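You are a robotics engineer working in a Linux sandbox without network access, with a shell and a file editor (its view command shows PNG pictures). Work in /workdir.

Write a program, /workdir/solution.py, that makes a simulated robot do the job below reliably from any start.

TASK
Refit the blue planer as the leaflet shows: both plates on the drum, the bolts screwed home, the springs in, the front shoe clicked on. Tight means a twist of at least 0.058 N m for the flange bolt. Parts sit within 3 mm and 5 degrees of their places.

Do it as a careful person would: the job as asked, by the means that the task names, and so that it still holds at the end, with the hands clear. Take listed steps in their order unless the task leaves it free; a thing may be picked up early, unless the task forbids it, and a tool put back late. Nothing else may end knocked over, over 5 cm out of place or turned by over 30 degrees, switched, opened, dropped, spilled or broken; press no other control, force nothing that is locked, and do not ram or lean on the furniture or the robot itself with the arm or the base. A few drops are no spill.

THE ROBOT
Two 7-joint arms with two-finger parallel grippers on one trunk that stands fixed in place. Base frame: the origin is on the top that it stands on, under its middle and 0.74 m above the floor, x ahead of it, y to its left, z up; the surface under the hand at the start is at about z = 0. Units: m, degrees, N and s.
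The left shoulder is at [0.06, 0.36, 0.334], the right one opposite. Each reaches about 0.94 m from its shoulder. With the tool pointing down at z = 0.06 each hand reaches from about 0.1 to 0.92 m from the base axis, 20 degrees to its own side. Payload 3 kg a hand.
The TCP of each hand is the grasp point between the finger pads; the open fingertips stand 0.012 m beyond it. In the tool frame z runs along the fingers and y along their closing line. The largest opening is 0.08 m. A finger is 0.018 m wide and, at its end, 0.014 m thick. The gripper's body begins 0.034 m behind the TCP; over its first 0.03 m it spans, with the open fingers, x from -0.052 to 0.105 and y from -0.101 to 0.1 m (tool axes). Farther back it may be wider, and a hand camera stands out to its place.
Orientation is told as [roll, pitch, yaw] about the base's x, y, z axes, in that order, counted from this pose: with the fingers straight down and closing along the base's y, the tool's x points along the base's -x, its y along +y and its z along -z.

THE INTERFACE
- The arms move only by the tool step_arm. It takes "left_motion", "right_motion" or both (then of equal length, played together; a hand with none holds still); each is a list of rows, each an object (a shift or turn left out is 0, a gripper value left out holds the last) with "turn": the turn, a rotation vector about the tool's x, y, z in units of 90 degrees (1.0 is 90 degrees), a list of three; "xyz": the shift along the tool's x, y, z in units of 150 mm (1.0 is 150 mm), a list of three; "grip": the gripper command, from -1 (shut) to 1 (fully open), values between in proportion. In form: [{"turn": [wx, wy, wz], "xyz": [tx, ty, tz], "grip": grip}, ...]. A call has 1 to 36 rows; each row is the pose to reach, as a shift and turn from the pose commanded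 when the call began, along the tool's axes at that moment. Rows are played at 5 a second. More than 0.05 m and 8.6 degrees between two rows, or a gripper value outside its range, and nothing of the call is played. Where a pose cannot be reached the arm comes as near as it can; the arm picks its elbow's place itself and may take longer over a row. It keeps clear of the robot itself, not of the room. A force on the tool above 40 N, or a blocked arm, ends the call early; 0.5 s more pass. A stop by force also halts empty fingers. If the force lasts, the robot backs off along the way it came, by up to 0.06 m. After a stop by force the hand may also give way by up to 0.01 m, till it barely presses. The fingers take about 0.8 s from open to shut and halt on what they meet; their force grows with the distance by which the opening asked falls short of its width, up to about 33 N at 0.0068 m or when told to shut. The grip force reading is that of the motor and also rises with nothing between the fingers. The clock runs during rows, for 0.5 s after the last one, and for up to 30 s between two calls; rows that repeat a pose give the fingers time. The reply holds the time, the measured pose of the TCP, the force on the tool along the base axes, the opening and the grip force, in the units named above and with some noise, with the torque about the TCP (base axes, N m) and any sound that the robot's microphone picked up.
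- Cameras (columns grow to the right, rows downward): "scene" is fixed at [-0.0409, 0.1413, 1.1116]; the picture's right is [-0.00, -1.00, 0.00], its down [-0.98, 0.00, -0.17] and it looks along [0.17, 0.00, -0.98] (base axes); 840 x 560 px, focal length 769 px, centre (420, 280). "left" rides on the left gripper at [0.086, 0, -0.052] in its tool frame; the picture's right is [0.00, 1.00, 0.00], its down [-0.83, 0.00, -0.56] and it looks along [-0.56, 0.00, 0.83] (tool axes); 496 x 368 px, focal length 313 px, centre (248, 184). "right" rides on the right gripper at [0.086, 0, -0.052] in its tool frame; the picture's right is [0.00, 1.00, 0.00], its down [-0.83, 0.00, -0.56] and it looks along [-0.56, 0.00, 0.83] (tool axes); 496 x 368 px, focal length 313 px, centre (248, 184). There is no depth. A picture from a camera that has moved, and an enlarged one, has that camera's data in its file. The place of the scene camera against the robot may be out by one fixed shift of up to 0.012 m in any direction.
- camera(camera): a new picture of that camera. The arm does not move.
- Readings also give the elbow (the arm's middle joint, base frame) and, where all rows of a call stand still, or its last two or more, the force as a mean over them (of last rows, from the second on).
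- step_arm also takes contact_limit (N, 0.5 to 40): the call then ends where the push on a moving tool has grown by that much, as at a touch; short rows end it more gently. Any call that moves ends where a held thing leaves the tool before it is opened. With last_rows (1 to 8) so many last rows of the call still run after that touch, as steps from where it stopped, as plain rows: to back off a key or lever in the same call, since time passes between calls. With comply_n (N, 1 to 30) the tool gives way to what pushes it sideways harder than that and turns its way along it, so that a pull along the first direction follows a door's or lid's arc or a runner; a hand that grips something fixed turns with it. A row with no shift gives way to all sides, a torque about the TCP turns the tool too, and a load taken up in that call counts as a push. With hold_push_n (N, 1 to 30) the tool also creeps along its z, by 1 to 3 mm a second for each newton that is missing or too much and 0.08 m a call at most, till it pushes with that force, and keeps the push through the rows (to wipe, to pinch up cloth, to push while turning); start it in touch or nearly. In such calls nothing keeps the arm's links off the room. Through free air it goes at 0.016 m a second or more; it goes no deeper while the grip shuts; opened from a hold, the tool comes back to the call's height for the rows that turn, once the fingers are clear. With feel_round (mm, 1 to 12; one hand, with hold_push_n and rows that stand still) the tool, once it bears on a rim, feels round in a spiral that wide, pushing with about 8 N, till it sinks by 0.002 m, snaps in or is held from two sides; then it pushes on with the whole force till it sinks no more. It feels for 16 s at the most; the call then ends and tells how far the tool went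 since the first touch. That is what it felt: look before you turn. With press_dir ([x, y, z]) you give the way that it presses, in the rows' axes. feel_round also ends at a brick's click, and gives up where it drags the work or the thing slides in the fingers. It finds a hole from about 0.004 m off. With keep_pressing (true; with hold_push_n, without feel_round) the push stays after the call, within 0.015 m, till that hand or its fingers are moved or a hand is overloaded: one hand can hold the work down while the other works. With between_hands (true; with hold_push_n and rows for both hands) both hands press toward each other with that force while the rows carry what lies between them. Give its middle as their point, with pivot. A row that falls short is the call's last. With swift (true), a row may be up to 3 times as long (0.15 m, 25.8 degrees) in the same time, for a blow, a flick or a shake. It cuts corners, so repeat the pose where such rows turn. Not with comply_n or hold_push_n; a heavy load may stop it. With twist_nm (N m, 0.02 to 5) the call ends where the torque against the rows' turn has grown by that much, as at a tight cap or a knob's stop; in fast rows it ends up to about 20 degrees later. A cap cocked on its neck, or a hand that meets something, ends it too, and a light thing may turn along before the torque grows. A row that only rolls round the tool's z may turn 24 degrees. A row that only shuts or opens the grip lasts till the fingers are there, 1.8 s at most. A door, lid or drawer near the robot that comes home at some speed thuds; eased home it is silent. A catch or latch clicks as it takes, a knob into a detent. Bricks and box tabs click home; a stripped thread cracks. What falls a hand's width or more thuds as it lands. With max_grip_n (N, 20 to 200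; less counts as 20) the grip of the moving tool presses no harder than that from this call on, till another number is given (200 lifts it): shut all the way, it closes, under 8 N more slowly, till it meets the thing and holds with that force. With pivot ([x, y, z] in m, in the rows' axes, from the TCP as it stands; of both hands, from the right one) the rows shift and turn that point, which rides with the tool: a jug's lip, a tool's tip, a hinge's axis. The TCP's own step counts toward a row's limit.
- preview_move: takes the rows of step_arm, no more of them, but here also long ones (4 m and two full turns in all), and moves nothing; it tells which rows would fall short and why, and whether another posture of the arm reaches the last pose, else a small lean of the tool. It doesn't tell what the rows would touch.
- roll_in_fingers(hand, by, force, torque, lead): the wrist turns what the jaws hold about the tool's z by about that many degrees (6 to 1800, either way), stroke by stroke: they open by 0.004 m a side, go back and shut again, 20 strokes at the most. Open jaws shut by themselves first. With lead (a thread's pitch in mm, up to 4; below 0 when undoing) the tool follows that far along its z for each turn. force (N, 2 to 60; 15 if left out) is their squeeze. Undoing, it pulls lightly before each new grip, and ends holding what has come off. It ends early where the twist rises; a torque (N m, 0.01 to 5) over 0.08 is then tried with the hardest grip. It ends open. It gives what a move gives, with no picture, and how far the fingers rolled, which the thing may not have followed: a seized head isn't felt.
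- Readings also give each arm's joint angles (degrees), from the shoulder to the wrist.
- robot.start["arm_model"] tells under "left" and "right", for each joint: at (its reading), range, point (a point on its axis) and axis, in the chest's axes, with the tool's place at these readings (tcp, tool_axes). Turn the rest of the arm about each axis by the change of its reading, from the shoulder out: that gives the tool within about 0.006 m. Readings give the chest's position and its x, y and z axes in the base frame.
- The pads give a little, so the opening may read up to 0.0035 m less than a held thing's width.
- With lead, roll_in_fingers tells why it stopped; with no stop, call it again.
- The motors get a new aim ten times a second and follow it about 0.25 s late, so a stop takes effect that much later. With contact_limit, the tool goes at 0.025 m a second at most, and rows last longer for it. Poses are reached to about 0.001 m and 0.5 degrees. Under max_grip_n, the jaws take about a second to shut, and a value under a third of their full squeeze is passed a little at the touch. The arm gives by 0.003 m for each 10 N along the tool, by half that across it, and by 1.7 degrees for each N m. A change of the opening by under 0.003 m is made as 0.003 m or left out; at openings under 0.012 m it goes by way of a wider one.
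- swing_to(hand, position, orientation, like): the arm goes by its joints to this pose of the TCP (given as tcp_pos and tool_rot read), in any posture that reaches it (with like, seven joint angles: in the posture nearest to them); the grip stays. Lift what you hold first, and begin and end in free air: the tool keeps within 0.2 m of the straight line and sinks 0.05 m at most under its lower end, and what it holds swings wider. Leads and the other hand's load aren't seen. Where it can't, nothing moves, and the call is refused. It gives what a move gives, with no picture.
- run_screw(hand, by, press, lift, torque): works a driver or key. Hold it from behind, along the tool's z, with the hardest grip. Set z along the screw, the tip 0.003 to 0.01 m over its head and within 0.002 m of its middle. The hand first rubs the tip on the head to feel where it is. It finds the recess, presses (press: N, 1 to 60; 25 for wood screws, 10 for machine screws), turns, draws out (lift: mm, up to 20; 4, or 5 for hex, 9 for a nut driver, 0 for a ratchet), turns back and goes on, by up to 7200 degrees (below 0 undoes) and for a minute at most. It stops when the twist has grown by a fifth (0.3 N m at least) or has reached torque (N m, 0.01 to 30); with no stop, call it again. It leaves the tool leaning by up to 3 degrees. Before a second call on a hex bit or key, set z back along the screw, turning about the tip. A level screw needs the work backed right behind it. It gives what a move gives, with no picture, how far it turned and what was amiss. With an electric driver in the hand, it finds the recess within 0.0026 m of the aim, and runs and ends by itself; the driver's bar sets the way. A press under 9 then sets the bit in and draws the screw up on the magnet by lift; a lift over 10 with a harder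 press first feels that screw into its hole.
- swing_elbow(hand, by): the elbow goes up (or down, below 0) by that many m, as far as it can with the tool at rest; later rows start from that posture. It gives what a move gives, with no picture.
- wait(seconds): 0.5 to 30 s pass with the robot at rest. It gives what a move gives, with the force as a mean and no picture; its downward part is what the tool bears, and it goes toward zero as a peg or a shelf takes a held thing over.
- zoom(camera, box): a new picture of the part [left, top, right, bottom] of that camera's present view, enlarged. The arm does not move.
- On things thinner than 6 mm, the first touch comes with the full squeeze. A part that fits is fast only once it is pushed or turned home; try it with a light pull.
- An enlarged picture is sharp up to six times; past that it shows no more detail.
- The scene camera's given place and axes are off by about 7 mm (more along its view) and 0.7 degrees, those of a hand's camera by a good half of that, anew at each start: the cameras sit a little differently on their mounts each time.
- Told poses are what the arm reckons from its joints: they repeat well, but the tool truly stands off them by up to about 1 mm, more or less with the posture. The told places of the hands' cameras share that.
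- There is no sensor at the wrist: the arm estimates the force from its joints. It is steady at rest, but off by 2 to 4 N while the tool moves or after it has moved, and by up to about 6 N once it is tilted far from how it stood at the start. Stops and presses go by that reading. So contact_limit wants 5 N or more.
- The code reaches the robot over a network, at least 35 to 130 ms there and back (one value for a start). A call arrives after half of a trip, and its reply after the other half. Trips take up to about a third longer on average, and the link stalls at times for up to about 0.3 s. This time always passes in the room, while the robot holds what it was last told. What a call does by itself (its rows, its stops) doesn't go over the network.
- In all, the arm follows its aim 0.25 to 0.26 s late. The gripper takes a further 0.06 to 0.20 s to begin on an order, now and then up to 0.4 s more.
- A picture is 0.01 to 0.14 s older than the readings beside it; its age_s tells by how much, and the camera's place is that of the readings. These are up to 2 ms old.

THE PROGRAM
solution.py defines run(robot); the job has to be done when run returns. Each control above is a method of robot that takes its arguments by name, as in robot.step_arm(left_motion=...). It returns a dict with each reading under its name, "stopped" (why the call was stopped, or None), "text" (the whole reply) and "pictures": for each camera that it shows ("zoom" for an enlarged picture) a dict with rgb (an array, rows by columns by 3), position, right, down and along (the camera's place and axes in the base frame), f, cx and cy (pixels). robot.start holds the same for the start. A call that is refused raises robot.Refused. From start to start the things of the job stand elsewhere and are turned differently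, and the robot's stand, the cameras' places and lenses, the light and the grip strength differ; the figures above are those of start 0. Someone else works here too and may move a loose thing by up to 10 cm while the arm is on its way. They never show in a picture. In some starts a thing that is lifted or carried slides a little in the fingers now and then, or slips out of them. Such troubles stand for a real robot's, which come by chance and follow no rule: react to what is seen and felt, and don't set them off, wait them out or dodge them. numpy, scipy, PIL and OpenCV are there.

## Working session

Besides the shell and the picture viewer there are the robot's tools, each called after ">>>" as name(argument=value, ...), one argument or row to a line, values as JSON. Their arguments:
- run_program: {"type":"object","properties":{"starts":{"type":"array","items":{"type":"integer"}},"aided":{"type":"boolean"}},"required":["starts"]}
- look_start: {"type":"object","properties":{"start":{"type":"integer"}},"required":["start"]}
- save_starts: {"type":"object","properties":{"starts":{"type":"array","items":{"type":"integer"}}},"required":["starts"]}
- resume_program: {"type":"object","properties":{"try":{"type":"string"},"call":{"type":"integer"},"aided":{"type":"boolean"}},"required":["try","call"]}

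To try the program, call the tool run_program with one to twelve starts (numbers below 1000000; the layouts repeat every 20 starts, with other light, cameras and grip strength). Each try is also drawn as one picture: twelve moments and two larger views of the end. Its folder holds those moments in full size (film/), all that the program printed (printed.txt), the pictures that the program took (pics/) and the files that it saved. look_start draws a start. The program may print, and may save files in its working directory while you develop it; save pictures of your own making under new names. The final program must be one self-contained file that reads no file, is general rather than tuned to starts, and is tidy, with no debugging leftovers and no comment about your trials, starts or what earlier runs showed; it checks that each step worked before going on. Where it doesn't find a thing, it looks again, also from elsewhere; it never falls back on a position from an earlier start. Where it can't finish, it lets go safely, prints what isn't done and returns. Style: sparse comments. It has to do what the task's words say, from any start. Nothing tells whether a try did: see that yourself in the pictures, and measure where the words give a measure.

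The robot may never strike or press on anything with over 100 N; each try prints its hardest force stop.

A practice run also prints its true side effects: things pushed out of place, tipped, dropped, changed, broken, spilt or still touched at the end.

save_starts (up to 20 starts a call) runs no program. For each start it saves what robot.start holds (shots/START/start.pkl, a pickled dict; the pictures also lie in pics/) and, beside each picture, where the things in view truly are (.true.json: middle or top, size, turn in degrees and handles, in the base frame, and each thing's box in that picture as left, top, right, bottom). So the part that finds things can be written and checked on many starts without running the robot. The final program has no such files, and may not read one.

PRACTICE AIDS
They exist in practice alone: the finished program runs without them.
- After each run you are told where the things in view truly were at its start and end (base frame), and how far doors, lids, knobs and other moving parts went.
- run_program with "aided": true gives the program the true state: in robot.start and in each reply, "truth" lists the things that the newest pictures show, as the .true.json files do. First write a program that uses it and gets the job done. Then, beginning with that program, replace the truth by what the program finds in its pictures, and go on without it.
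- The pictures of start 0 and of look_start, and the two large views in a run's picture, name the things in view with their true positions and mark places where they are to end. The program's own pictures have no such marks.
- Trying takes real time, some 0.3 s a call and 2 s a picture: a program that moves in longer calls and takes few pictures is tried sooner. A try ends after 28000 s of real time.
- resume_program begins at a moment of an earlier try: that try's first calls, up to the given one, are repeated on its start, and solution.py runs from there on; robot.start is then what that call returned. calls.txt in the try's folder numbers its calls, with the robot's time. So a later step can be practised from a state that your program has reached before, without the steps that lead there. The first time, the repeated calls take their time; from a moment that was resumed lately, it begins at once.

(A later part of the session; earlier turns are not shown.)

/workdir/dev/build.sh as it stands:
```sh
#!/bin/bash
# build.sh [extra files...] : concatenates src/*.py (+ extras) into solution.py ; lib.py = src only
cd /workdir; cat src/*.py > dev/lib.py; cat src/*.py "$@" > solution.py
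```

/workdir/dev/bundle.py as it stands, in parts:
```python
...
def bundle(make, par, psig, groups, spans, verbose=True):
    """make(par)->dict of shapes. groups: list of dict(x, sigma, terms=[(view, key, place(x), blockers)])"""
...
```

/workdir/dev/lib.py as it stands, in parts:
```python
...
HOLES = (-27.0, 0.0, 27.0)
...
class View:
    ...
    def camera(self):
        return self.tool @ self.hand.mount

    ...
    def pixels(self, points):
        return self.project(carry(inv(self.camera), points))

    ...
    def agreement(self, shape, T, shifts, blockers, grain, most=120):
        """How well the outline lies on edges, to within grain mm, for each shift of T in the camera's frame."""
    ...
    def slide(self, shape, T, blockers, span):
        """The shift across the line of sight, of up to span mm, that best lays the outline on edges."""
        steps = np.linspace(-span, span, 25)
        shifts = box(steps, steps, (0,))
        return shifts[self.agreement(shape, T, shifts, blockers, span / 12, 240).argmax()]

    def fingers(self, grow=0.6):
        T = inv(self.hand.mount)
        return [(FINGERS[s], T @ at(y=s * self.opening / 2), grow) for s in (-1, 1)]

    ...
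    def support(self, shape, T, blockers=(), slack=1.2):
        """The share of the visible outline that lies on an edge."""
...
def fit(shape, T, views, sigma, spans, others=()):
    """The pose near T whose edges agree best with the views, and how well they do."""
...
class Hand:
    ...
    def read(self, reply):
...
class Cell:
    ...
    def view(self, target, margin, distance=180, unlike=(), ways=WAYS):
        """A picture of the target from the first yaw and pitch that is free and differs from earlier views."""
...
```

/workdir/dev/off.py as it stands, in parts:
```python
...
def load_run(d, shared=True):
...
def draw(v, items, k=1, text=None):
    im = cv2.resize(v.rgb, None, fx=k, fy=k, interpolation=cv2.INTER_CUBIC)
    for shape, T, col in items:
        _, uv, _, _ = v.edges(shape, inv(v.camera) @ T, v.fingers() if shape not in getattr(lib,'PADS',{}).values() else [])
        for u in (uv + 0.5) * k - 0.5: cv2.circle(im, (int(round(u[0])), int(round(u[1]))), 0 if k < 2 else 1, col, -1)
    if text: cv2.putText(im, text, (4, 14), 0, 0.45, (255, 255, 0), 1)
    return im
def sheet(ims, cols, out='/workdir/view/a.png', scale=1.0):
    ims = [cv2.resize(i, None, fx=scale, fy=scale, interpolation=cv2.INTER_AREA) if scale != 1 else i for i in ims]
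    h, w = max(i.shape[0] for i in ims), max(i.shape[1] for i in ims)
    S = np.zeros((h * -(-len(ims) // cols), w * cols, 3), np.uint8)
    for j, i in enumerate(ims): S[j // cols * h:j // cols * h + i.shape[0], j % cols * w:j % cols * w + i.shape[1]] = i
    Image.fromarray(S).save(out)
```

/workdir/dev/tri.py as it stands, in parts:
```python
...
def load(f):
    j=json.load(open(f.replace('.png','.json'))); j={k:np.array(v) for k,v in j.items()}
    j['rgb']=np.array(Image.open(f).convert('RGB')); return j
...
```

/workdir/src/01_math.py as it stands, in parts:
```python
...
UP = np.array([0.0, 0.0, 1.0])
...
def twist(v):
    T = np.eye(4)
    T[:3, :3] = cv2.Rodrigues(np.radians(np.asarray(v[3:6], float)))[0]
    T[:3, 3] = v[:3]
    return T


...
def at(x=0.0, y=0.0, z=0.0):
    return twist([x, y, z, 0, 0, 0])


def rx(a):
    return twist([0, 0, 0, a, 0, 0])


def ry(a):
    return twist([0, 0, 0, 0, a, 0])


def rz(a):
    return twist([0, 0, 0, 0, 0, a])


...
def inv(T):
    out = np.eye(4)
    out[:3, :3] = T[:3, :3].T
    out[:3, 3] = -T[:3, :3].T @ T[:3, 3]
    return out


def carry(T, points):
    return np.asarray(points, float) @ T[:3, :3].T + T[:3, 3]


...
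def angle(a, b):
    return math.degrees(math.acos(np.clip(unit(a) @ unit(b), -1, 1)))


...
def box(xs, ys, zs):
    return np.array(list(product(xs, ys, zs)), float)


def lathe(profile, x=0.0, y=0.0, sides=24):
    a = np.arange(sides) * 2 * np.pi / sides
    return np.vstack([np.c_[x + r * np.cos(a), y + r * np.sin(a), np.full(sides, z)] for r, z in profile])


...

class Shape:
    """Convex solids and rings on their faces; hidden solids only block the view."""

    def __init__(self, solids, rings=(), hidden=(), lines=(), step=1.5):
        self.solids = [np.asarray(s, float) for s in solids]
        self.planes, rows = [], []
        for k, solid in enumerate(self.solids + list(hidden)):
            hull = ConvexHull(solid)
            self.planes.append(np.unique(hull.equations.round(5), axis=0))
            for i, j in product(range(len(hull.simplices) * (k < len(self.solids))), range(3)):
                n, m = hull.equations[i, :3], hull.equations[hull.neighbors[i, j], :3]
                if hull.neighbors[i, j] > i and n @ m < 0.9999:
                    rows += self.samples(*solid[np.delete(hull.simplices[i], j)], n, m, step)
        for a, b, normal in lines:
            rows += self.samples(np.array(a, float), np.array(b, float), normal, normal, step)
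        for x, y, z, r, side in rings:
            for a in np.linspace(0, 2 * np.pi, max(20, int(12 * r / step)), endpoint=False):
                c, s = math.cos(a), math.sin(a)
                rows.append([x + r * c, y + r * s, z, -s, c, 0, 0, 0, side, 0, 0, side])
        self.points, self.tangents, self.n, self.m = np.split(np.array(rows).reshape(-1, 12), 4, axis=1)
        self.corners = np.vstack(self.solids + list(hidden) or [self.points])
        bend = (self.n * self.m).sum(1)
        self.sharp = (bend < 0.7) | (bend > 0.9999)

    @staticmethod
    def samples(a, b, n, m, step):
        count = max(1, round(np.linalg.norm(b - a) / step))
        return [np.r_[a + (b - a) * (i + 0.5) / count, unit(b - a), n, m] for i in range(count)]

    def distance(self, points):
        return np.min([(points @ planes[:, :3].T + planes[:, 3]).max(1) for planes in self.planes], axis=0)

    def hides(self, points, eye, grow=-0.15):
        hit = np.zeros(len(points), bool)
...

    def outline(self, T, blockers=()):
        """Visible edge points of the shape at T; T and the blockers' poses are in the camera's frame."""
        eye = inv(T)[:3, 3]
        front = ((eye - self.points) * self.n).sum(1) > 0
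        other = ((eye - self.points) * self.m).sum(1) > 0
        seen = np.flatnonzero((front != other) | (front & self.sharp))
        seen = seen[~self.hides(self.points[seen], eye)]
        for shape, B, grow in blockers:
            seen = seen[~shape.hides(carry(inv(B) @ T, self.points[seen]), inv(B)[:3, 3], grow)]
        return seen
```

View /workdir/view/a.png

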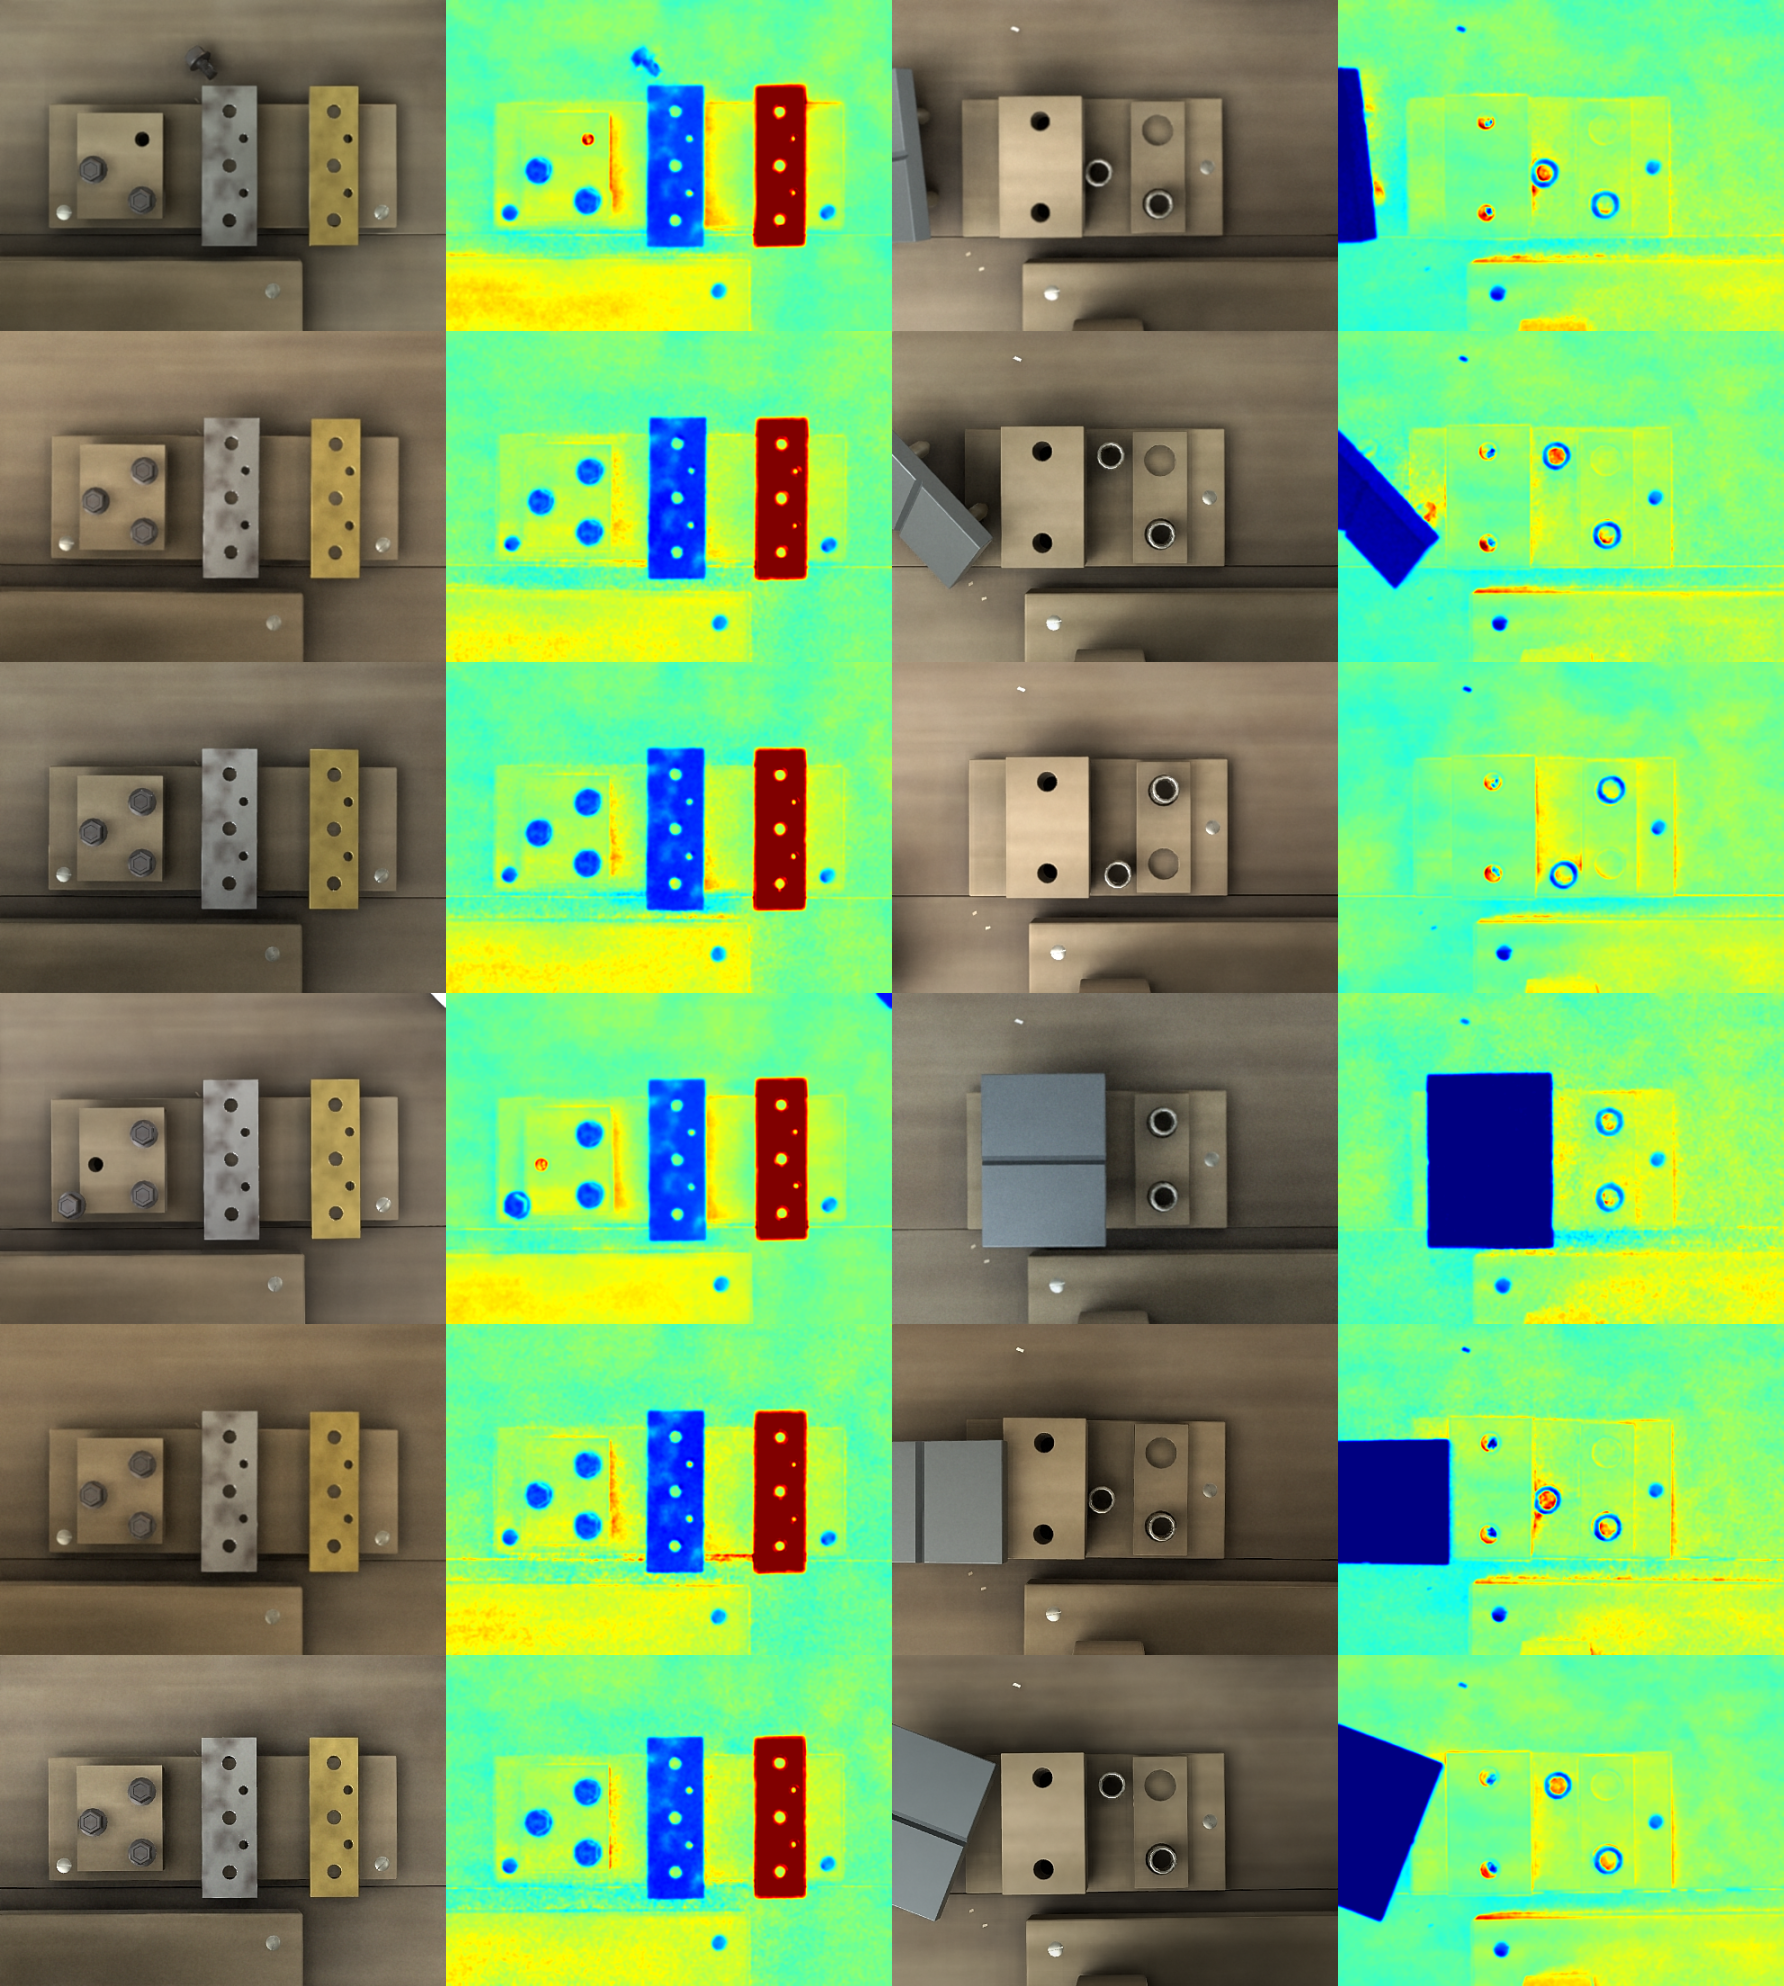

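```bash
cd /workdir && python3 - <<'EOF'
s=open('/workdir/src/01_math.py').read()
old=s[s.index('class Shape:'):s.index('    @staticmethod')]
new='''class Shape:
    """Convex solids, with rings and lines on their faces; hidden solids only block the view."""

    def __init__(self, solids, rings=(), hidden=(), lines=(), step=1.5):
        planes, rows = [], []
        for k, solid in enumerate([*solids, *hidden]):
            hull = ConvexHull(solid)
            planes.append(np.unique(hull.equations.round(5), axis=0))
            for i, j in product(range(len(hull.simplices) * (k < len(solids))), range(3)):
                n, m = hull.equations[i, :3], hull.equations[hull.neighbors[i, j], :3]
                if hull.neighbors[i, j] > i and n @ m < 0.9999:
                    rows += self.samples(*solid[np.delete(hull.simplices[i], j)], n, m, step)
        for a, b, *normals in lines:
            rows += self.samples(np.array(a, float), np.array(b, float), normals[0], normals[-1], step)
        for x, y, z, r, side in rings:
            for a in np.linspace(0, 2 * np.pi, max(20, int(12 * r / step)), endpoint=False):
                c, s = math.cos(a), math.sin(a)
                rows.append([x + r * c, y + r * s, z, -s, c, 0, 0, 0, side, 0, 0, side])
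        self.points, self.tangents, self.n, self.m = np.split(np.array(rows).reshape(-1, 12), 4, axis=1)
        self.corners = np.vstack([*solids, *hidden] or [self.points])
        self.planes = np.vstack(planes or [(0, 0, 0, 1)]).astype(np.float32)
        self.firsts = np.cumsum([0] + [len(p) for p in planes[:-1]])
        bend = (self.n * self.m).sum(1)
        self.sharp = (bend < 0.7) | (bend > 0.9999)

'''
s=s.replace(old,new)
old=s[s.index('    def distance(self'):s.index('    def outline(self')]
new='''    def heights(self, points):
        return self.planes[:, :3] @ points.T.astype(np.float32) + self.planes[:, 3:]

    def distance(self, points):
        return np.maximum.reduceat(self.heights(points), self.firsts).min(0)

    def hides(self, points, eye, grow=-0.15):
        height = self.heights(points)
        rate = self.heights(eye[None]) - height
        t = (grow - height) / np.where(np.abs(rate) < 1e-6, 1e-6, rate)
        enter = np.maximum.reduceat(np.where(rate <= -1e-6, t, 0), self.firsts)
        leave = np.minimum.reduceat(np.where(rate > -1e-6, t, 1), self.firsts)
        return (enter.clip(0) < leave.clip(None, 1)).any(0)

'''
s=s.replace(old,new)
open('/workdir/src/01_math.py','w').write(s)
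EOF
cat > dev/parts0.py <<'EOF'
from off import *
def plate(p, w, t):
    holes=[(x,0,p['big']) for x in HOLES]+[(x,p['sy'],p['small']) for x in (-13.5,13.5)]
    return Shape([box((-p['len'],p['len']),(-w,w),(-t,0))],[(x,y,z,r,s) for x,y,r in holes for z,s in ((0,1),(-t,-1))])
def bolt(p):
    rim=lathe([(p['rec'],0)],sides=6)
    return Shape([lathe([(p['rt'],0),(p['rh'],-p['ch']),(p['rh'],-p['hh'])],sides=6), lathe([(p['rf'],-p['hh']),(p['rf'],-p['hf'])]), lathe([(p['rs'],-p['hf']),(p['rs'],-p['L'])],sides=16)],
        lines=[(a,b,UP) for a,b in zip(rim,np.roll(rim,1,0))],step=0.7)
def coil(p, hand=1):
    R,w,pitch=p['R'],p['w'],p['pitch']
    a,b=np.meshgrid(np.radians(np.arange(61)*30.),np.radians(np.arange(9)*45.),indexing='ij')
    def normal(a,b): return np.stack([np.cos(a)*np.cos(b),-hand*np.sin(a)*np.cos(b),np.sin(b)],-1)
    P=R*normal(a,0*b)+w*normal(a,b)+UP*(pitch*(2.5-a/2/np.pi))[...,None]
    N=normal(a+np.pi/12,b+np.pi/8)
    return Shape([],hidden=[P[i:i+2,:8].reshape(-1,3) for i in range(60)],lines=[(P[i,j],P[i+1,j],N[i,j-1],N[i,j]) for i in range(60) for j in range(1,9)],step=1.6)
def shoe(p):
    halves=[np.vstack([box((s*p['g'],s*p['len']),(-p['w'],p['w']),(0,)),box((0,),(-p['w'],p['w']),(-p['gd'],)),box((0,s*p['len']),(-p['w'],p['w']),(-p['t'],))]) for s in (-1,1)]
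    return Shape([box((-p['len'],p['len']),(-p['w'],p['w']),(-p['t'],0))]+[lathe([(p['rp'],-p['t']),(p['rp'],-p['c']),(p['rt'],-p['L'])],x,0,12) for x in (-22,22)],
        lines=[((x,-p['w'],0),(x,p['w'],0),UP) for x in (-p['g'],p['g'])],step=2)
PP=dict(big=3.5,small=2.35,sy=7,len=39.5,w1=12,t1=2.5,w2=13.5,t2=4)
PB=dict(rec=3.5,rt=5.1,rh=5.77,ch=0.6,hh=5.3,rf=7,hf=6.2,rs=2.8,L=17.8)
PS=dict(R=6.1,w=0.9,pitch=3.04)
PH=dict(g=2.2,gd=2,len=40.5,w=29,t=8,rp=3.5,c=29,rt=1.5,L=33)
def groups_of(n):
    vs=load_run(f'runs/028_start{n}'); G={}
    for v in vs:
        if isinstance(v.note,tuple) and v.meta['calibrated'] and 'bring_out' not in v.tag: G.setdefault((v.note[0],tuple(v.note[1].round())),[]).append(v)
    return [(k[0],g) for k,g in G.items()]
def search(shape, turns, spot, views, reach, grain, keep=4):
    shifts=box(*(np.arange(-(r//grain),r//grain+1)*grain for r in reach)); found=[]
    for R in turns:
        T=at(*spot)@R
        worth=sum(v.agreement(shape,inv(v.camera)@T,shifts@v.camera[:3,:3],v.fingers(),grain,100) for v in views)/len(views)
        found.append((worth.max(),at(*shifts[worth.argmax()])@T))
    found.sort(key=lambda f:-f[0])
    return found[:keep]
EOF
cat > dev/t.py <<'EOF'
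from parts0 import *
shapes={'setting plate':plate(PP,12,2.5),'drum clamp plate':plate(PP,13.5,4),'flange bolt':bolt(PB),'shoe spring':coil(PS),'front shoe':shoe(PH)}
turns={'setting plate':[rz(a)@at(z=1) for a in (0,180)],'drum clamp plate':[rz(a)@at(z=2) for a in (0,180)],
 'flange bolt':[rz(a)@at(z=9) for a in range(0,60,12)]+[rz(a)@ry(102)@at(z=9) for a in range(0,360,12)],
 'shoe spring':[rz(a) for a in range(0,360,30)],
 'front shoe':[rz(a)@at(z=16.5) for a in range(0,180,8)]+[rz(a)@rx(46)@at(z=16.5) for a in range(0,360,8)]}
grain={'setting plate':2,'drum clamp plate':2,'flange bolt':1.2,'shoe spring':1,'front shoe':4}
out=[];ims=[]
for n in (0,16,3,4,6,17):
    for name,vs in groups_of(n):
        t=time.time(); g=grain[name]
        F=search(shapes[name],turns[name],vs[0].note[1],vs,[3*g]*3,g)
        t1=time.time()-t
        R=sorted([fit(shapes[name],T,vs,[g,g,g,5,5,5],(g,g*.6,g*.3,g*.2)) for _,T in F],key=lambda f:-f[1])
        T=R[0][0]; c={'flange bolt':-9,'front shoe':-16.5,'setting plate':-1.25,'drum clamp plate':-2}.get(name,0)
        print(n,name[:12],len(vs),'%.2f'%F[0][0],[round(r[1],2) for r in R],carry(T,[0,0,c])-vs[0].note[1],'tilt %.1f/%d'%(angle(T[:3,2],UP),vs[0].note[2]),'%.1f %.1f'%(t1,time.time()-t-t1))
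        out.append((n,name,tuple(vs[0].note[1].round()),T))
        if n in (0,16): ims+=[draw(v,[(shapes[name],T,(255,0,0))]) for v in vs[:2]]
pickle.dump(out,open('dev/poses028.pkl','wb'))
sheet(ims[4:16]+ims[20:],4)
EOF
dev/build.sh; python3 dev/t.py
```

```text
0 setting plat 2 0.95 [0.98, 0.85] [-0.01  0.06  0.01] tilt 0.6/0 0.0 0.1
0 drum clamp p 2 0.91 [0.95, 0.83] [-0.1  -0.08 -0.72] tilt 1.4/0 0.0 0.1
0 flange bolt 3 0.39 [0.58, 0.5, 0.28, 0.17] [0.66 0.58 0.28] tilt 101.9/102 0.2 0.2
0 flange bolt 2 0.51 [0.74, 0.73, 0.73, 0.53] [ 0.12 -0.05 -0.79] tilt 2.5/0 0.1 0.1
0 flange bolt 2 0.57 [0.78, 0.74, 0.55, 0.32] [ 0.07  0.05 -0.6 ] tilt 1.4/0 0.1 0.1
0 shoe spring 2 0.76 [0.93, 0.93, 0.93, 0.91] [-0.89  1.24  2.96] tilt 0.6/0 0.1 0.2
0 shoe spring 2 0.78 [0.93, 0.91, 0.91, 0.9] [-1.79  2.18  3.35] tilt 0.7/0 0.2 0.2
0 front shoe 2 0.60 [0.6, 0.49, 0.42, 0.34] [-1.34  0.61 -0.32] tilt 42.3/42 0.6 0.2
16 setting plat 2 0.90 [0.98, 0.83] [-0.85 -0.49  0.18] tilt 0.2/0 0.0 0.1
16 drum clamp p 2 0.88 [0.97, 0.83] [-0.84 -0.31 -0.16] tilt 0.4/0 0.0 0.1
16 flange bolt 2 0.56 [0.76, 0.57, 0.57, 0.36] [-0.86 -0.46 -0.77] tilt 1.0/0 0.1 0.1
16 flange bolt 2 0.49 [0.62, 0.46, 0.42, 0.32] [-0.83 -0.4  -0.48] tilt 1.9/0 0.1 0.1
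16 flange bolt 2 0.55 [0.73, 0.73, 0.51, 0.39] [-0.62 -0.42 -0.95] tilt 0.5/0 0.1 0.1
16 shoe spring 2 0.63 [0.83, 0.83, 0.83, 0.82] [-0.03 -0.   -1.88] tilt 0.6/0 0.1 0.2
16 shoe spring 2 0.75 [0.9, 0.87, 0.83, 0.8] [-0.27  0.87 -0.05] tilt 1.0/0 0.2 0.2
16 front shoe 2 0.43 [0.8, 0.77, 0.21, 0.21] [-0.4   1.03  0.6 ] tilt 51.0/51 0.5 0.2
3 setting plat 2 0.90 [0.98, 0.84] [0.53 0.35 1.53] tilt 0.6/0 0.0 0.1
3 drum clamp p 2 0.91 [0.95, 0.82] [ 0.37  0.47 -0.29] tilt 1.2/0 0.0 0.1
3 flange bolt 2 0.53 [0.77, 0.76, 0.72, 0.49] [ 0.5   0.22 -0.58] tilt 0.4/0 0.2 0.1
3 flange bolt 2 0.58 [0.67, 0.62, 0.59, 0.43] [ 0.13  0.47 -0.05] tilt 2.2/0 0.1 0.1
3 flange bolt 2 0.57 [0.69, 0.69, 0.43, 0.34] [0.13 0.29 0.86] tilt 6.5/0 0.1 0.1
3 shoe spring 2 0.66 [0.84, 0.83, 0.82, 0.82] [ 0.88 -0.92  0.74] tilt 0.7/0 0.2 0.2
3 shoe spring 2 0.69 [0.86, 0.85, 0.73, 0.69] [ 0.27 -0.09  2.37] tilt 1.2/0 0.1 0.2
3 front shoe 2 0.72 [0.92, 0.92, 0.41, 0.32] [ 0.48 -0.33 -0.46] tilt 0.6/0 0.5 0.2
4 setting plat 2 0.94 [0.98, 0.85] [ 0.3  -0.12  0.29] tilt 0.4/0 0.1 0.1
4 drum clamp p 2 0.89 [0.96, 0.82] [-0.68 -0.41  0.88] tilt 0.5/0 0.1 0.1
4 flange bolt 2 0.57 [0.76, 0.76, 0.76, 0.32] [ 0.17 -0.21 -0.58] tilt 1.0/0 0.2 0.2
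4 flange bolt 2 0.48 [0.63, 0.62, 0.57, 0.52] [-0.31 -0.59 -0.21] tilt 4.3/0 0.2 0.2
4 flange bolt 3 0.43 [0.7, 0.68, 0.65, 0.55] [-0.14 -1.01 -1.05] tilt 3.3/7 0.2 0.3
4 shoe spring 2 0.64 [0.81, 0.78, 0.77, 0.72] [-0.92  0.01 -0.24] tilt 0.4/0 0.2 0.3
4 shoe spring 2 0.75 [0.86, 0.85, 0.83, 0.83] [-1.23  0.   -0.  ] tilt 0.9/0 0.2 0.3
4 front shoe 2 0.85 [0.85, 0.85, 0.52, 0.5] [-1.14  0.09 -0.99] tilt 0.2/0 0.5 0.2
6 setting plat 2 0.92 [0.97, 0.86] [0.07 0.9  0.86] tilt 0.8/0 0.1 0.1
6 drum clamp p 2 0.87 [0.96, 0.82] [0.04 0.84 0.14] tilt 0.5/0 0.1 0.1
6 flange bolt 2 0.49 [0.72, 0.48, 0.33, 0.3] [ 0.02  0.78 -0.58] tilt 0.3/0 0.2 0.3
6 flange bolt 2 0.48 [0.56, 0.5, 0.42, 0.38] [-0.28  0.78  0.21] tilt 4.0/0 0.2 0.2
6 flange bolt 2 0.50 [0.58, 0.55, 0.52, 0.32] [-0.43  0.95  0.69] tilt 3.7/0 0.2 0.3
6 shoe spring 2 0.70 [0.87, 0.87, 0.86, 0.86] [ 0.09 -0.88  1.76] tilt 1.9/0 0.3 0.3
6 shoe spring 2 0.74 [0.88, 0.86, 0.86, 0.81] [ 0.84 -0.2   2.24] tilt 0.7/0 0.2 0.4
6 front shoe 2 0.65 [0.95, 0.94, 0.87, 0.36] [ 1.29 -0.36 -0.67] tilt 7.8/8 0.8 0.3
17 setting plat 2 0.91 [0.98, 0.84] [ 0.08 -0.57 -0.49] tilt 0.2/0 0.0 0.1
17 drum clamp p 2 0.87 [0.96, 0.83] [-0.02 -0.7  -0.76] tilt 0.3/0 0.0 0.1
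17 flange bolt 2 0.55 [0.53, 0.5, 0.48, 0.43] [-1.3  -0.53  1.42] tilt 0.6/0 0.1 0.1
17 flange bolt 2 0.49 [0.7, 0.52, 0.52, 0.43] [ 0.51 -0.4  -1.  ] tilt 4.2/0 0.2 0.1
17 flange bolt 2 0.54 [0.76, 0.53, 0.43, 0.37] [ 0.15 -0.66 -1.07] tilt 1.6/0 0.1 0.1
17 shoe spring 2 0.79 [0.96, 0.96, 0.96, 0.95] [-0.64  0.39  1.81] tilt 0.5/0 0.1 0.2
17 shoe spring 2 0.80 [0.96, 0.95, 0.94, 0.91] [-1.05  0.03  2.67] tilt 0.5/0 0.1 0.2
17 front shoe 2 0.82 [0.93, 0.93, 0.87, 0.55] [-0.96 -0.27 -0.45] tilt 0.5/0 0.4 0.1
```

View /workdir/view/a.png

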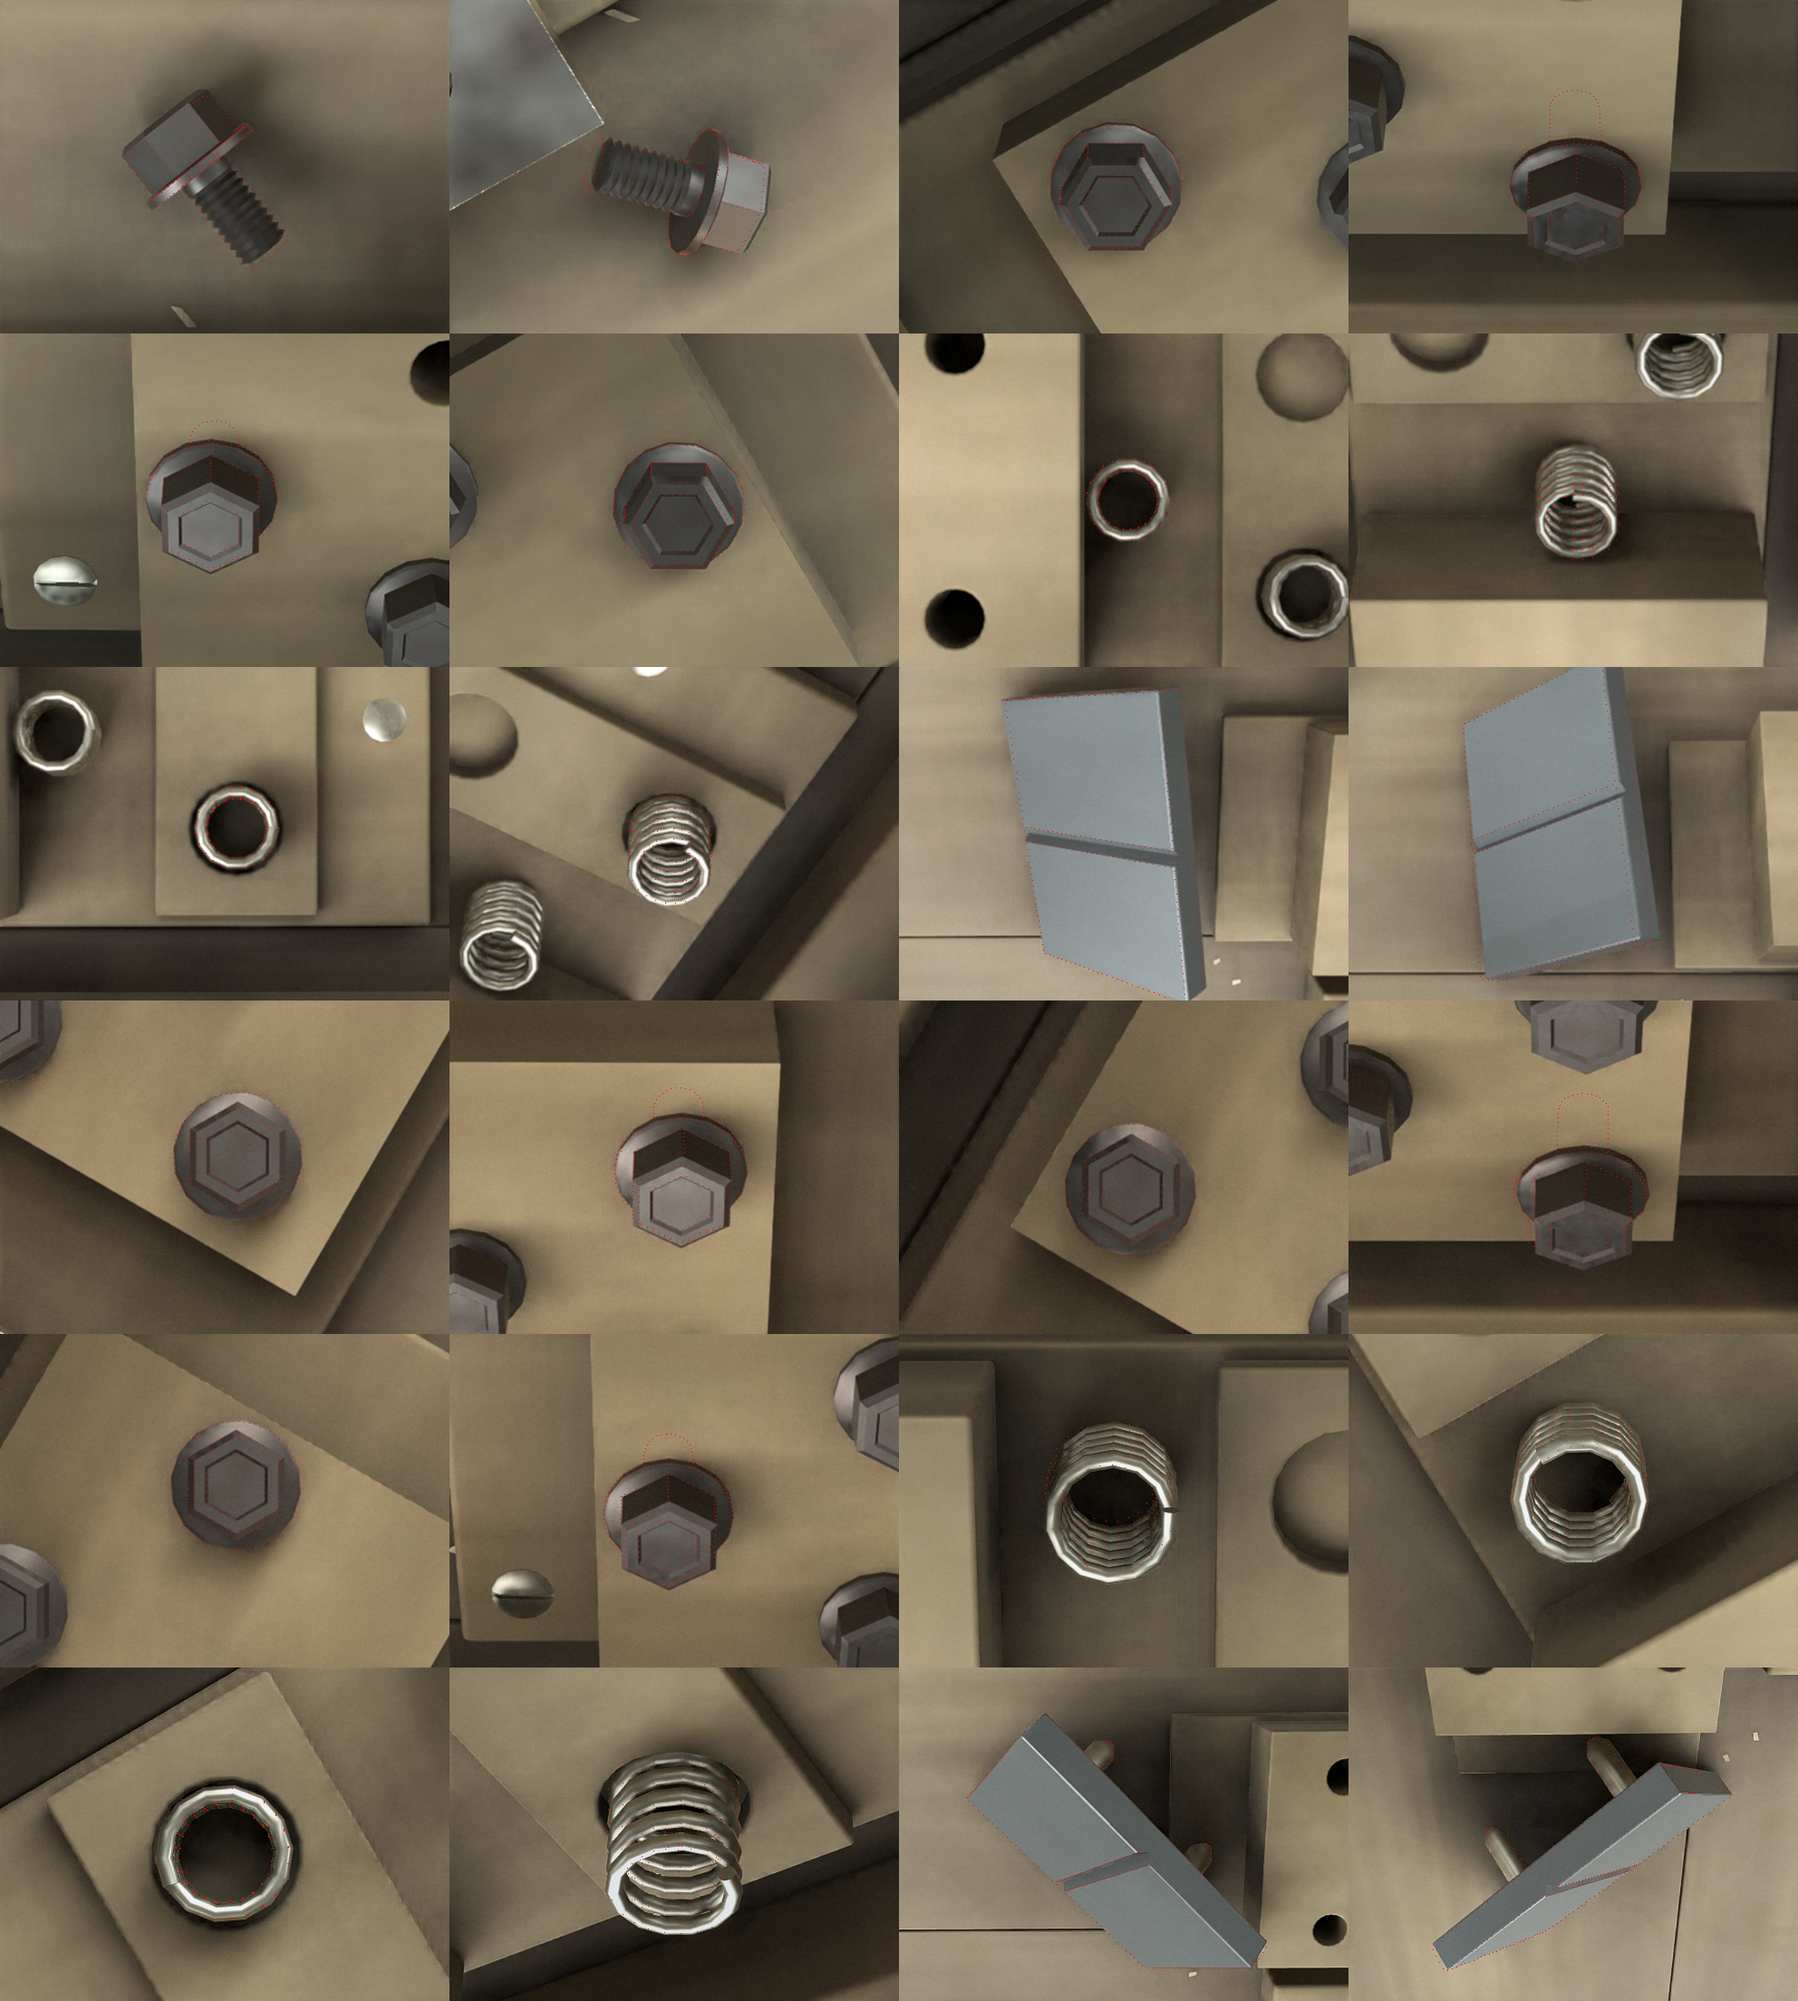

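```bash
cd /workdir && sed -i 's/(bend < 0.7) | (bend > 0.9999)/(bend < 0.82) | (bend > 0.9999)/' src/01_math.py && dev/build.sh && python3 - <<'EOF'
s=open('/workdir/dev/parts0.py').read()
s=s.replace("np.radians(np.arange(9)*45.)","np.radians(np.arange(13)*30.)").replace("b+np.pi/8","b+np.pi/12").replace("P[i:i+2,:8]","P[i:i+2,:12:2]").replace("range(1,9)","range(1,13)")
open('/workdir/dev/parts0.py','w').write(s)
EOF
cat > dev/t_parts.py <<'EOF'
from parts0 import *
from bundle import bundle
poses={(n,name,k):T for n,name,k,T in pickle.load(open('dev/poses028.pkl','rb'))}
G=[(n,name,vs) for n in (0,16,3,4,6,17) for name,vs in groups_of(n)]
def group(key,T,vs,sig):
    terms=[]
    for k,v in enumerate(vs):
        terms.append((v,key,lambda x,k=k,C=inv(v.camera):at(*x[6+2*k:8+2*k])@C@T@twist(x),v.fingers()))
    return dict(x=np.zeros(6+2*len(vs)),sigma=sig+[0.3]*2*len(vs),terms=terms,T=T,vs=vs)
def P(n,name,vs): return poses[n,name,tuple(vs[0].note[1].round())]
which=sys.argv[1]
if which=='bolt':
    gs=[]
    for n,name,vs in G:
        if name!='flange bolt': continue
        nom=vs[0].note[2]==0
        T=at(*vs[0].note[1][:2],-121) if nom else P(n,name,vs)
        g=group('b',T,vs,[.3,.3,.05,.01,.01,.1] if nom else [.5,.5,.5,2,2,2])
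        for k,v in enumerate(vs): g['x'][6+2*k:8+2*k]=v.slide(bolt(PB),inv(v.camera)@T,[],1.5)[:2]
        gs.append(g)
    par=bundle(lambda p:{'b':bolt(p)},dict(PB),{k:0.3 for k in PB},gs,(.4,.3,.3,.2,.2,.15,.15))
    sh=bolt(par)
if which=='spring':
    gs=[]
    for n,name,vs in G:
        if name!='shoe spring': continue
        sh=coil(PS,int(sys.argv[2])); c=vs[0].note[1].copy(); c[2]=-137.5
        best=max(((sum(v.agreement(sh,inv(v.camera)@at(*c)@rz(a),box(np.arange(-1.5,1.6,.15),np.arange(-1.5,1.6,.15),(0,)),[],.3,400).max() for v in vs),a) for a in range(0,360,30)))
        print(n,vs[0].note[3],best)
        T=at(*c)@rz(best[1])
        g=group('b',T,vs,[.3,.3,.05,.01,.01,3])
        for k,v in enumerate(vs): g['x'][6+2*k:8+2*k]=v.slide(sh,inv(v.camera)@T,[],1.5)[:2]
        gs.append(g)
    par=bundle(lambda p:{'b':coil(p,int(sys.argv[2]))},dict(PS),{k:0.3 for k in PS},gs,(.3,.3,.2,.2,.15))
    sh=coil(par,int(sys.argv[2]))
if which=='plate':
    gs=[group(name,P(n,name,vs),vs,[.3,.3,.1,.1,.1,1]) for n,name,vs in G if 'plate' in name]
    mk=lambda p:{'setting plate':plate(p,p['w1'],p['t1']),'drum clamp plate':plate(p,p['w2'],p['t2'])}
    par=bundle(mk,dict(PP),{k:0.3 for k in PP},gs,(1,.6,.5,.5)); sh=None
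if which=='shoe':
    gs=[group('b',P(n,name,vs),vs,[.3,.3,.1,1,1,1]) for n,name,vs in G if 'shoe'==name[-4:]]
    par=bundle(lambda p:{'b':shoe(p)},dict(PH),{k:0.5 for k in PH if k!='gd'},gs,(1.5,1,1,.6,.5,.5)); sh=shoe(par)
if sh:
    ims=[]
    print([round(np.mean([v.support(sh,pl(g['x']),b) for v,_,pl,b in g['terms']]),2) for g in gs])
    for g in gs[:6]:
        for v,_,pl,b in g['terms'][:2]:
            T=v.camera@pl(g['x']); im=draw(v,[(sh,T,(255,0,0))],2)
            if which!='shoe':
                u=(v.pixels(carry(T,sh.corners.mean(0)))*2).astype(int).clip(240,[752,496]); im=im[u[1]-240:u[1]+240,u[0]-240:u[0]+240]
            ims.append(im)
    sheet(ims[:8] if which!='shoe' else ims[:4],4 if which!='shoe' else 2)
EOF
python3 dev/t_parts.py plate; python3 dev/t_parts.py shoe; python3 dev/t_parts.py bolt; cp view/a.png view/b.png; python3 dev/t_parts.py spring -1;  python3 dev/t_parts.py spring 1; python3 -c "
from PIL import Image; import numpy as np
Image.fromarray(np.vstack([np.array(Image.open('view/%s.png'%k)) for k in 'ba'])).save('view/a.png')"
```

```text
median|r| 0.28 {'big': 3.46, 'small': 2.24, 'sy': 6.98, 'len': 39.57, 'w1': 12.04, 't1': 1.87, 'w2': 13.6, 't2': 3.63}
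median|r| 0.31 {'g': 2.23, 'len': 40.45, 'w': 28.95, 't': 8.53, 'rp': 4.05, 'c': 29.33, 'rt': 1.79, 'L': 32.99}
[np.float64(0.75), np.float64(0.82), np.float64(0.92), np.float64(0.85), np.float64(0.95), np.float64(0.93)]
median|r| 0.35 {'rec': 3.4, 'rt': 5.04, 'rh': 5.82, 'ch': 0.58, 'hh': 5.71, 'rf': 6.97, 'hf': 6.52, 'rs': 2.97, 'L': 17.56}
[np.float64(0.62), np.float64(0.7), np.float64(0.82), np.float64(0.8), np.float64(0.68), np.float64(0.77), np.float64(0.81), np.float64(0.72), np.float64(0.81), np.float64(0.83), np.float64(0.7), np.float64(0.79), np.float64(0.76), np.float64(0.7), np.float64(0.75), np.float64(0.85), np.float64(0.76), np.float64(0.84)]
0 -87.0 (np.float64(1.6323096677112725), 0)
0 -90.0 (np.float64(1.3992456064677676), 60)
16 -80.0 (np.float64(1.3641186537001961), 180)
16 -90.0 (np.float64(1.467105626227899), 60)
3 -90.0 (np.float64(1.470528980224143), 330)
3 -92.0 (np.float64(1.4809729031835566), 30)
4 -90.0 (np.float64(1.329086792243913), 270)
4 -90.0 (np.float64(1.4853536491884776), 150)
6 -88.0 (np.float64(1.4237502715350114), 60)
6 -90.0 (np.float64(1.5090750937138853), 120)
17 -92.0 (np.float64(1.5890619458276385), 330)
17 -90.0 (np.float64(1.6305492250007256), 90)
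median|r| 0.8 {'R': 6.09, 'w': 0.9, 'pitch': 3.03}
[np.float64(0.94), np.float64(0.87), np.float64(0.84), np.float64(0.85), np.float64(0.88), np.float64(0.9), np.float64(0.79), np.float64(0.86), np.float64(0.86), np.float64(0.87), np.float64(0.94), np.float64(0.95)]
0 -87.0 (np.float64(1.6246587594278994), 90)
0 -90.0 (np.float64(1.4500631837989688), 210)
16 -80.0 (np.float64(1.376861194855969), 30)
16 -90.0 (np.float64(1.507015281342348), 90)
3 -90.0 (np.float64(1.4323152308351887), 30)
3 -92.0 (np.float64(1.5260382381723878), 150)
4 -90.0 (np.float64(1.3692636736864414), 150)
4 -90.0 (np.float64(1.5391600728208492), 180)
6 -88.0 (np.float64(1.4606228363757774), 0)
6 -90.0 (np.float64(1.5400536352336975), 90)
17 -92.0 (np.float64(1.601561328557787), 120)
17 -90.0 (np.float64(1.6734243799967783), 180)
median|r| 0.77 {'R': 6.1, 'w': 0.9, 'pitch': 3.05}
[np.float64(0.95), np.float64(0.87), np.float64(0.86), np.float64(0.87), np.float64(0.89), np.float64(0.92), np.float64(0.85), np.float64(0.9), np.float64(0.9), np.float64(0.91), np.float64(0.95), np.float64(0.97)]
```

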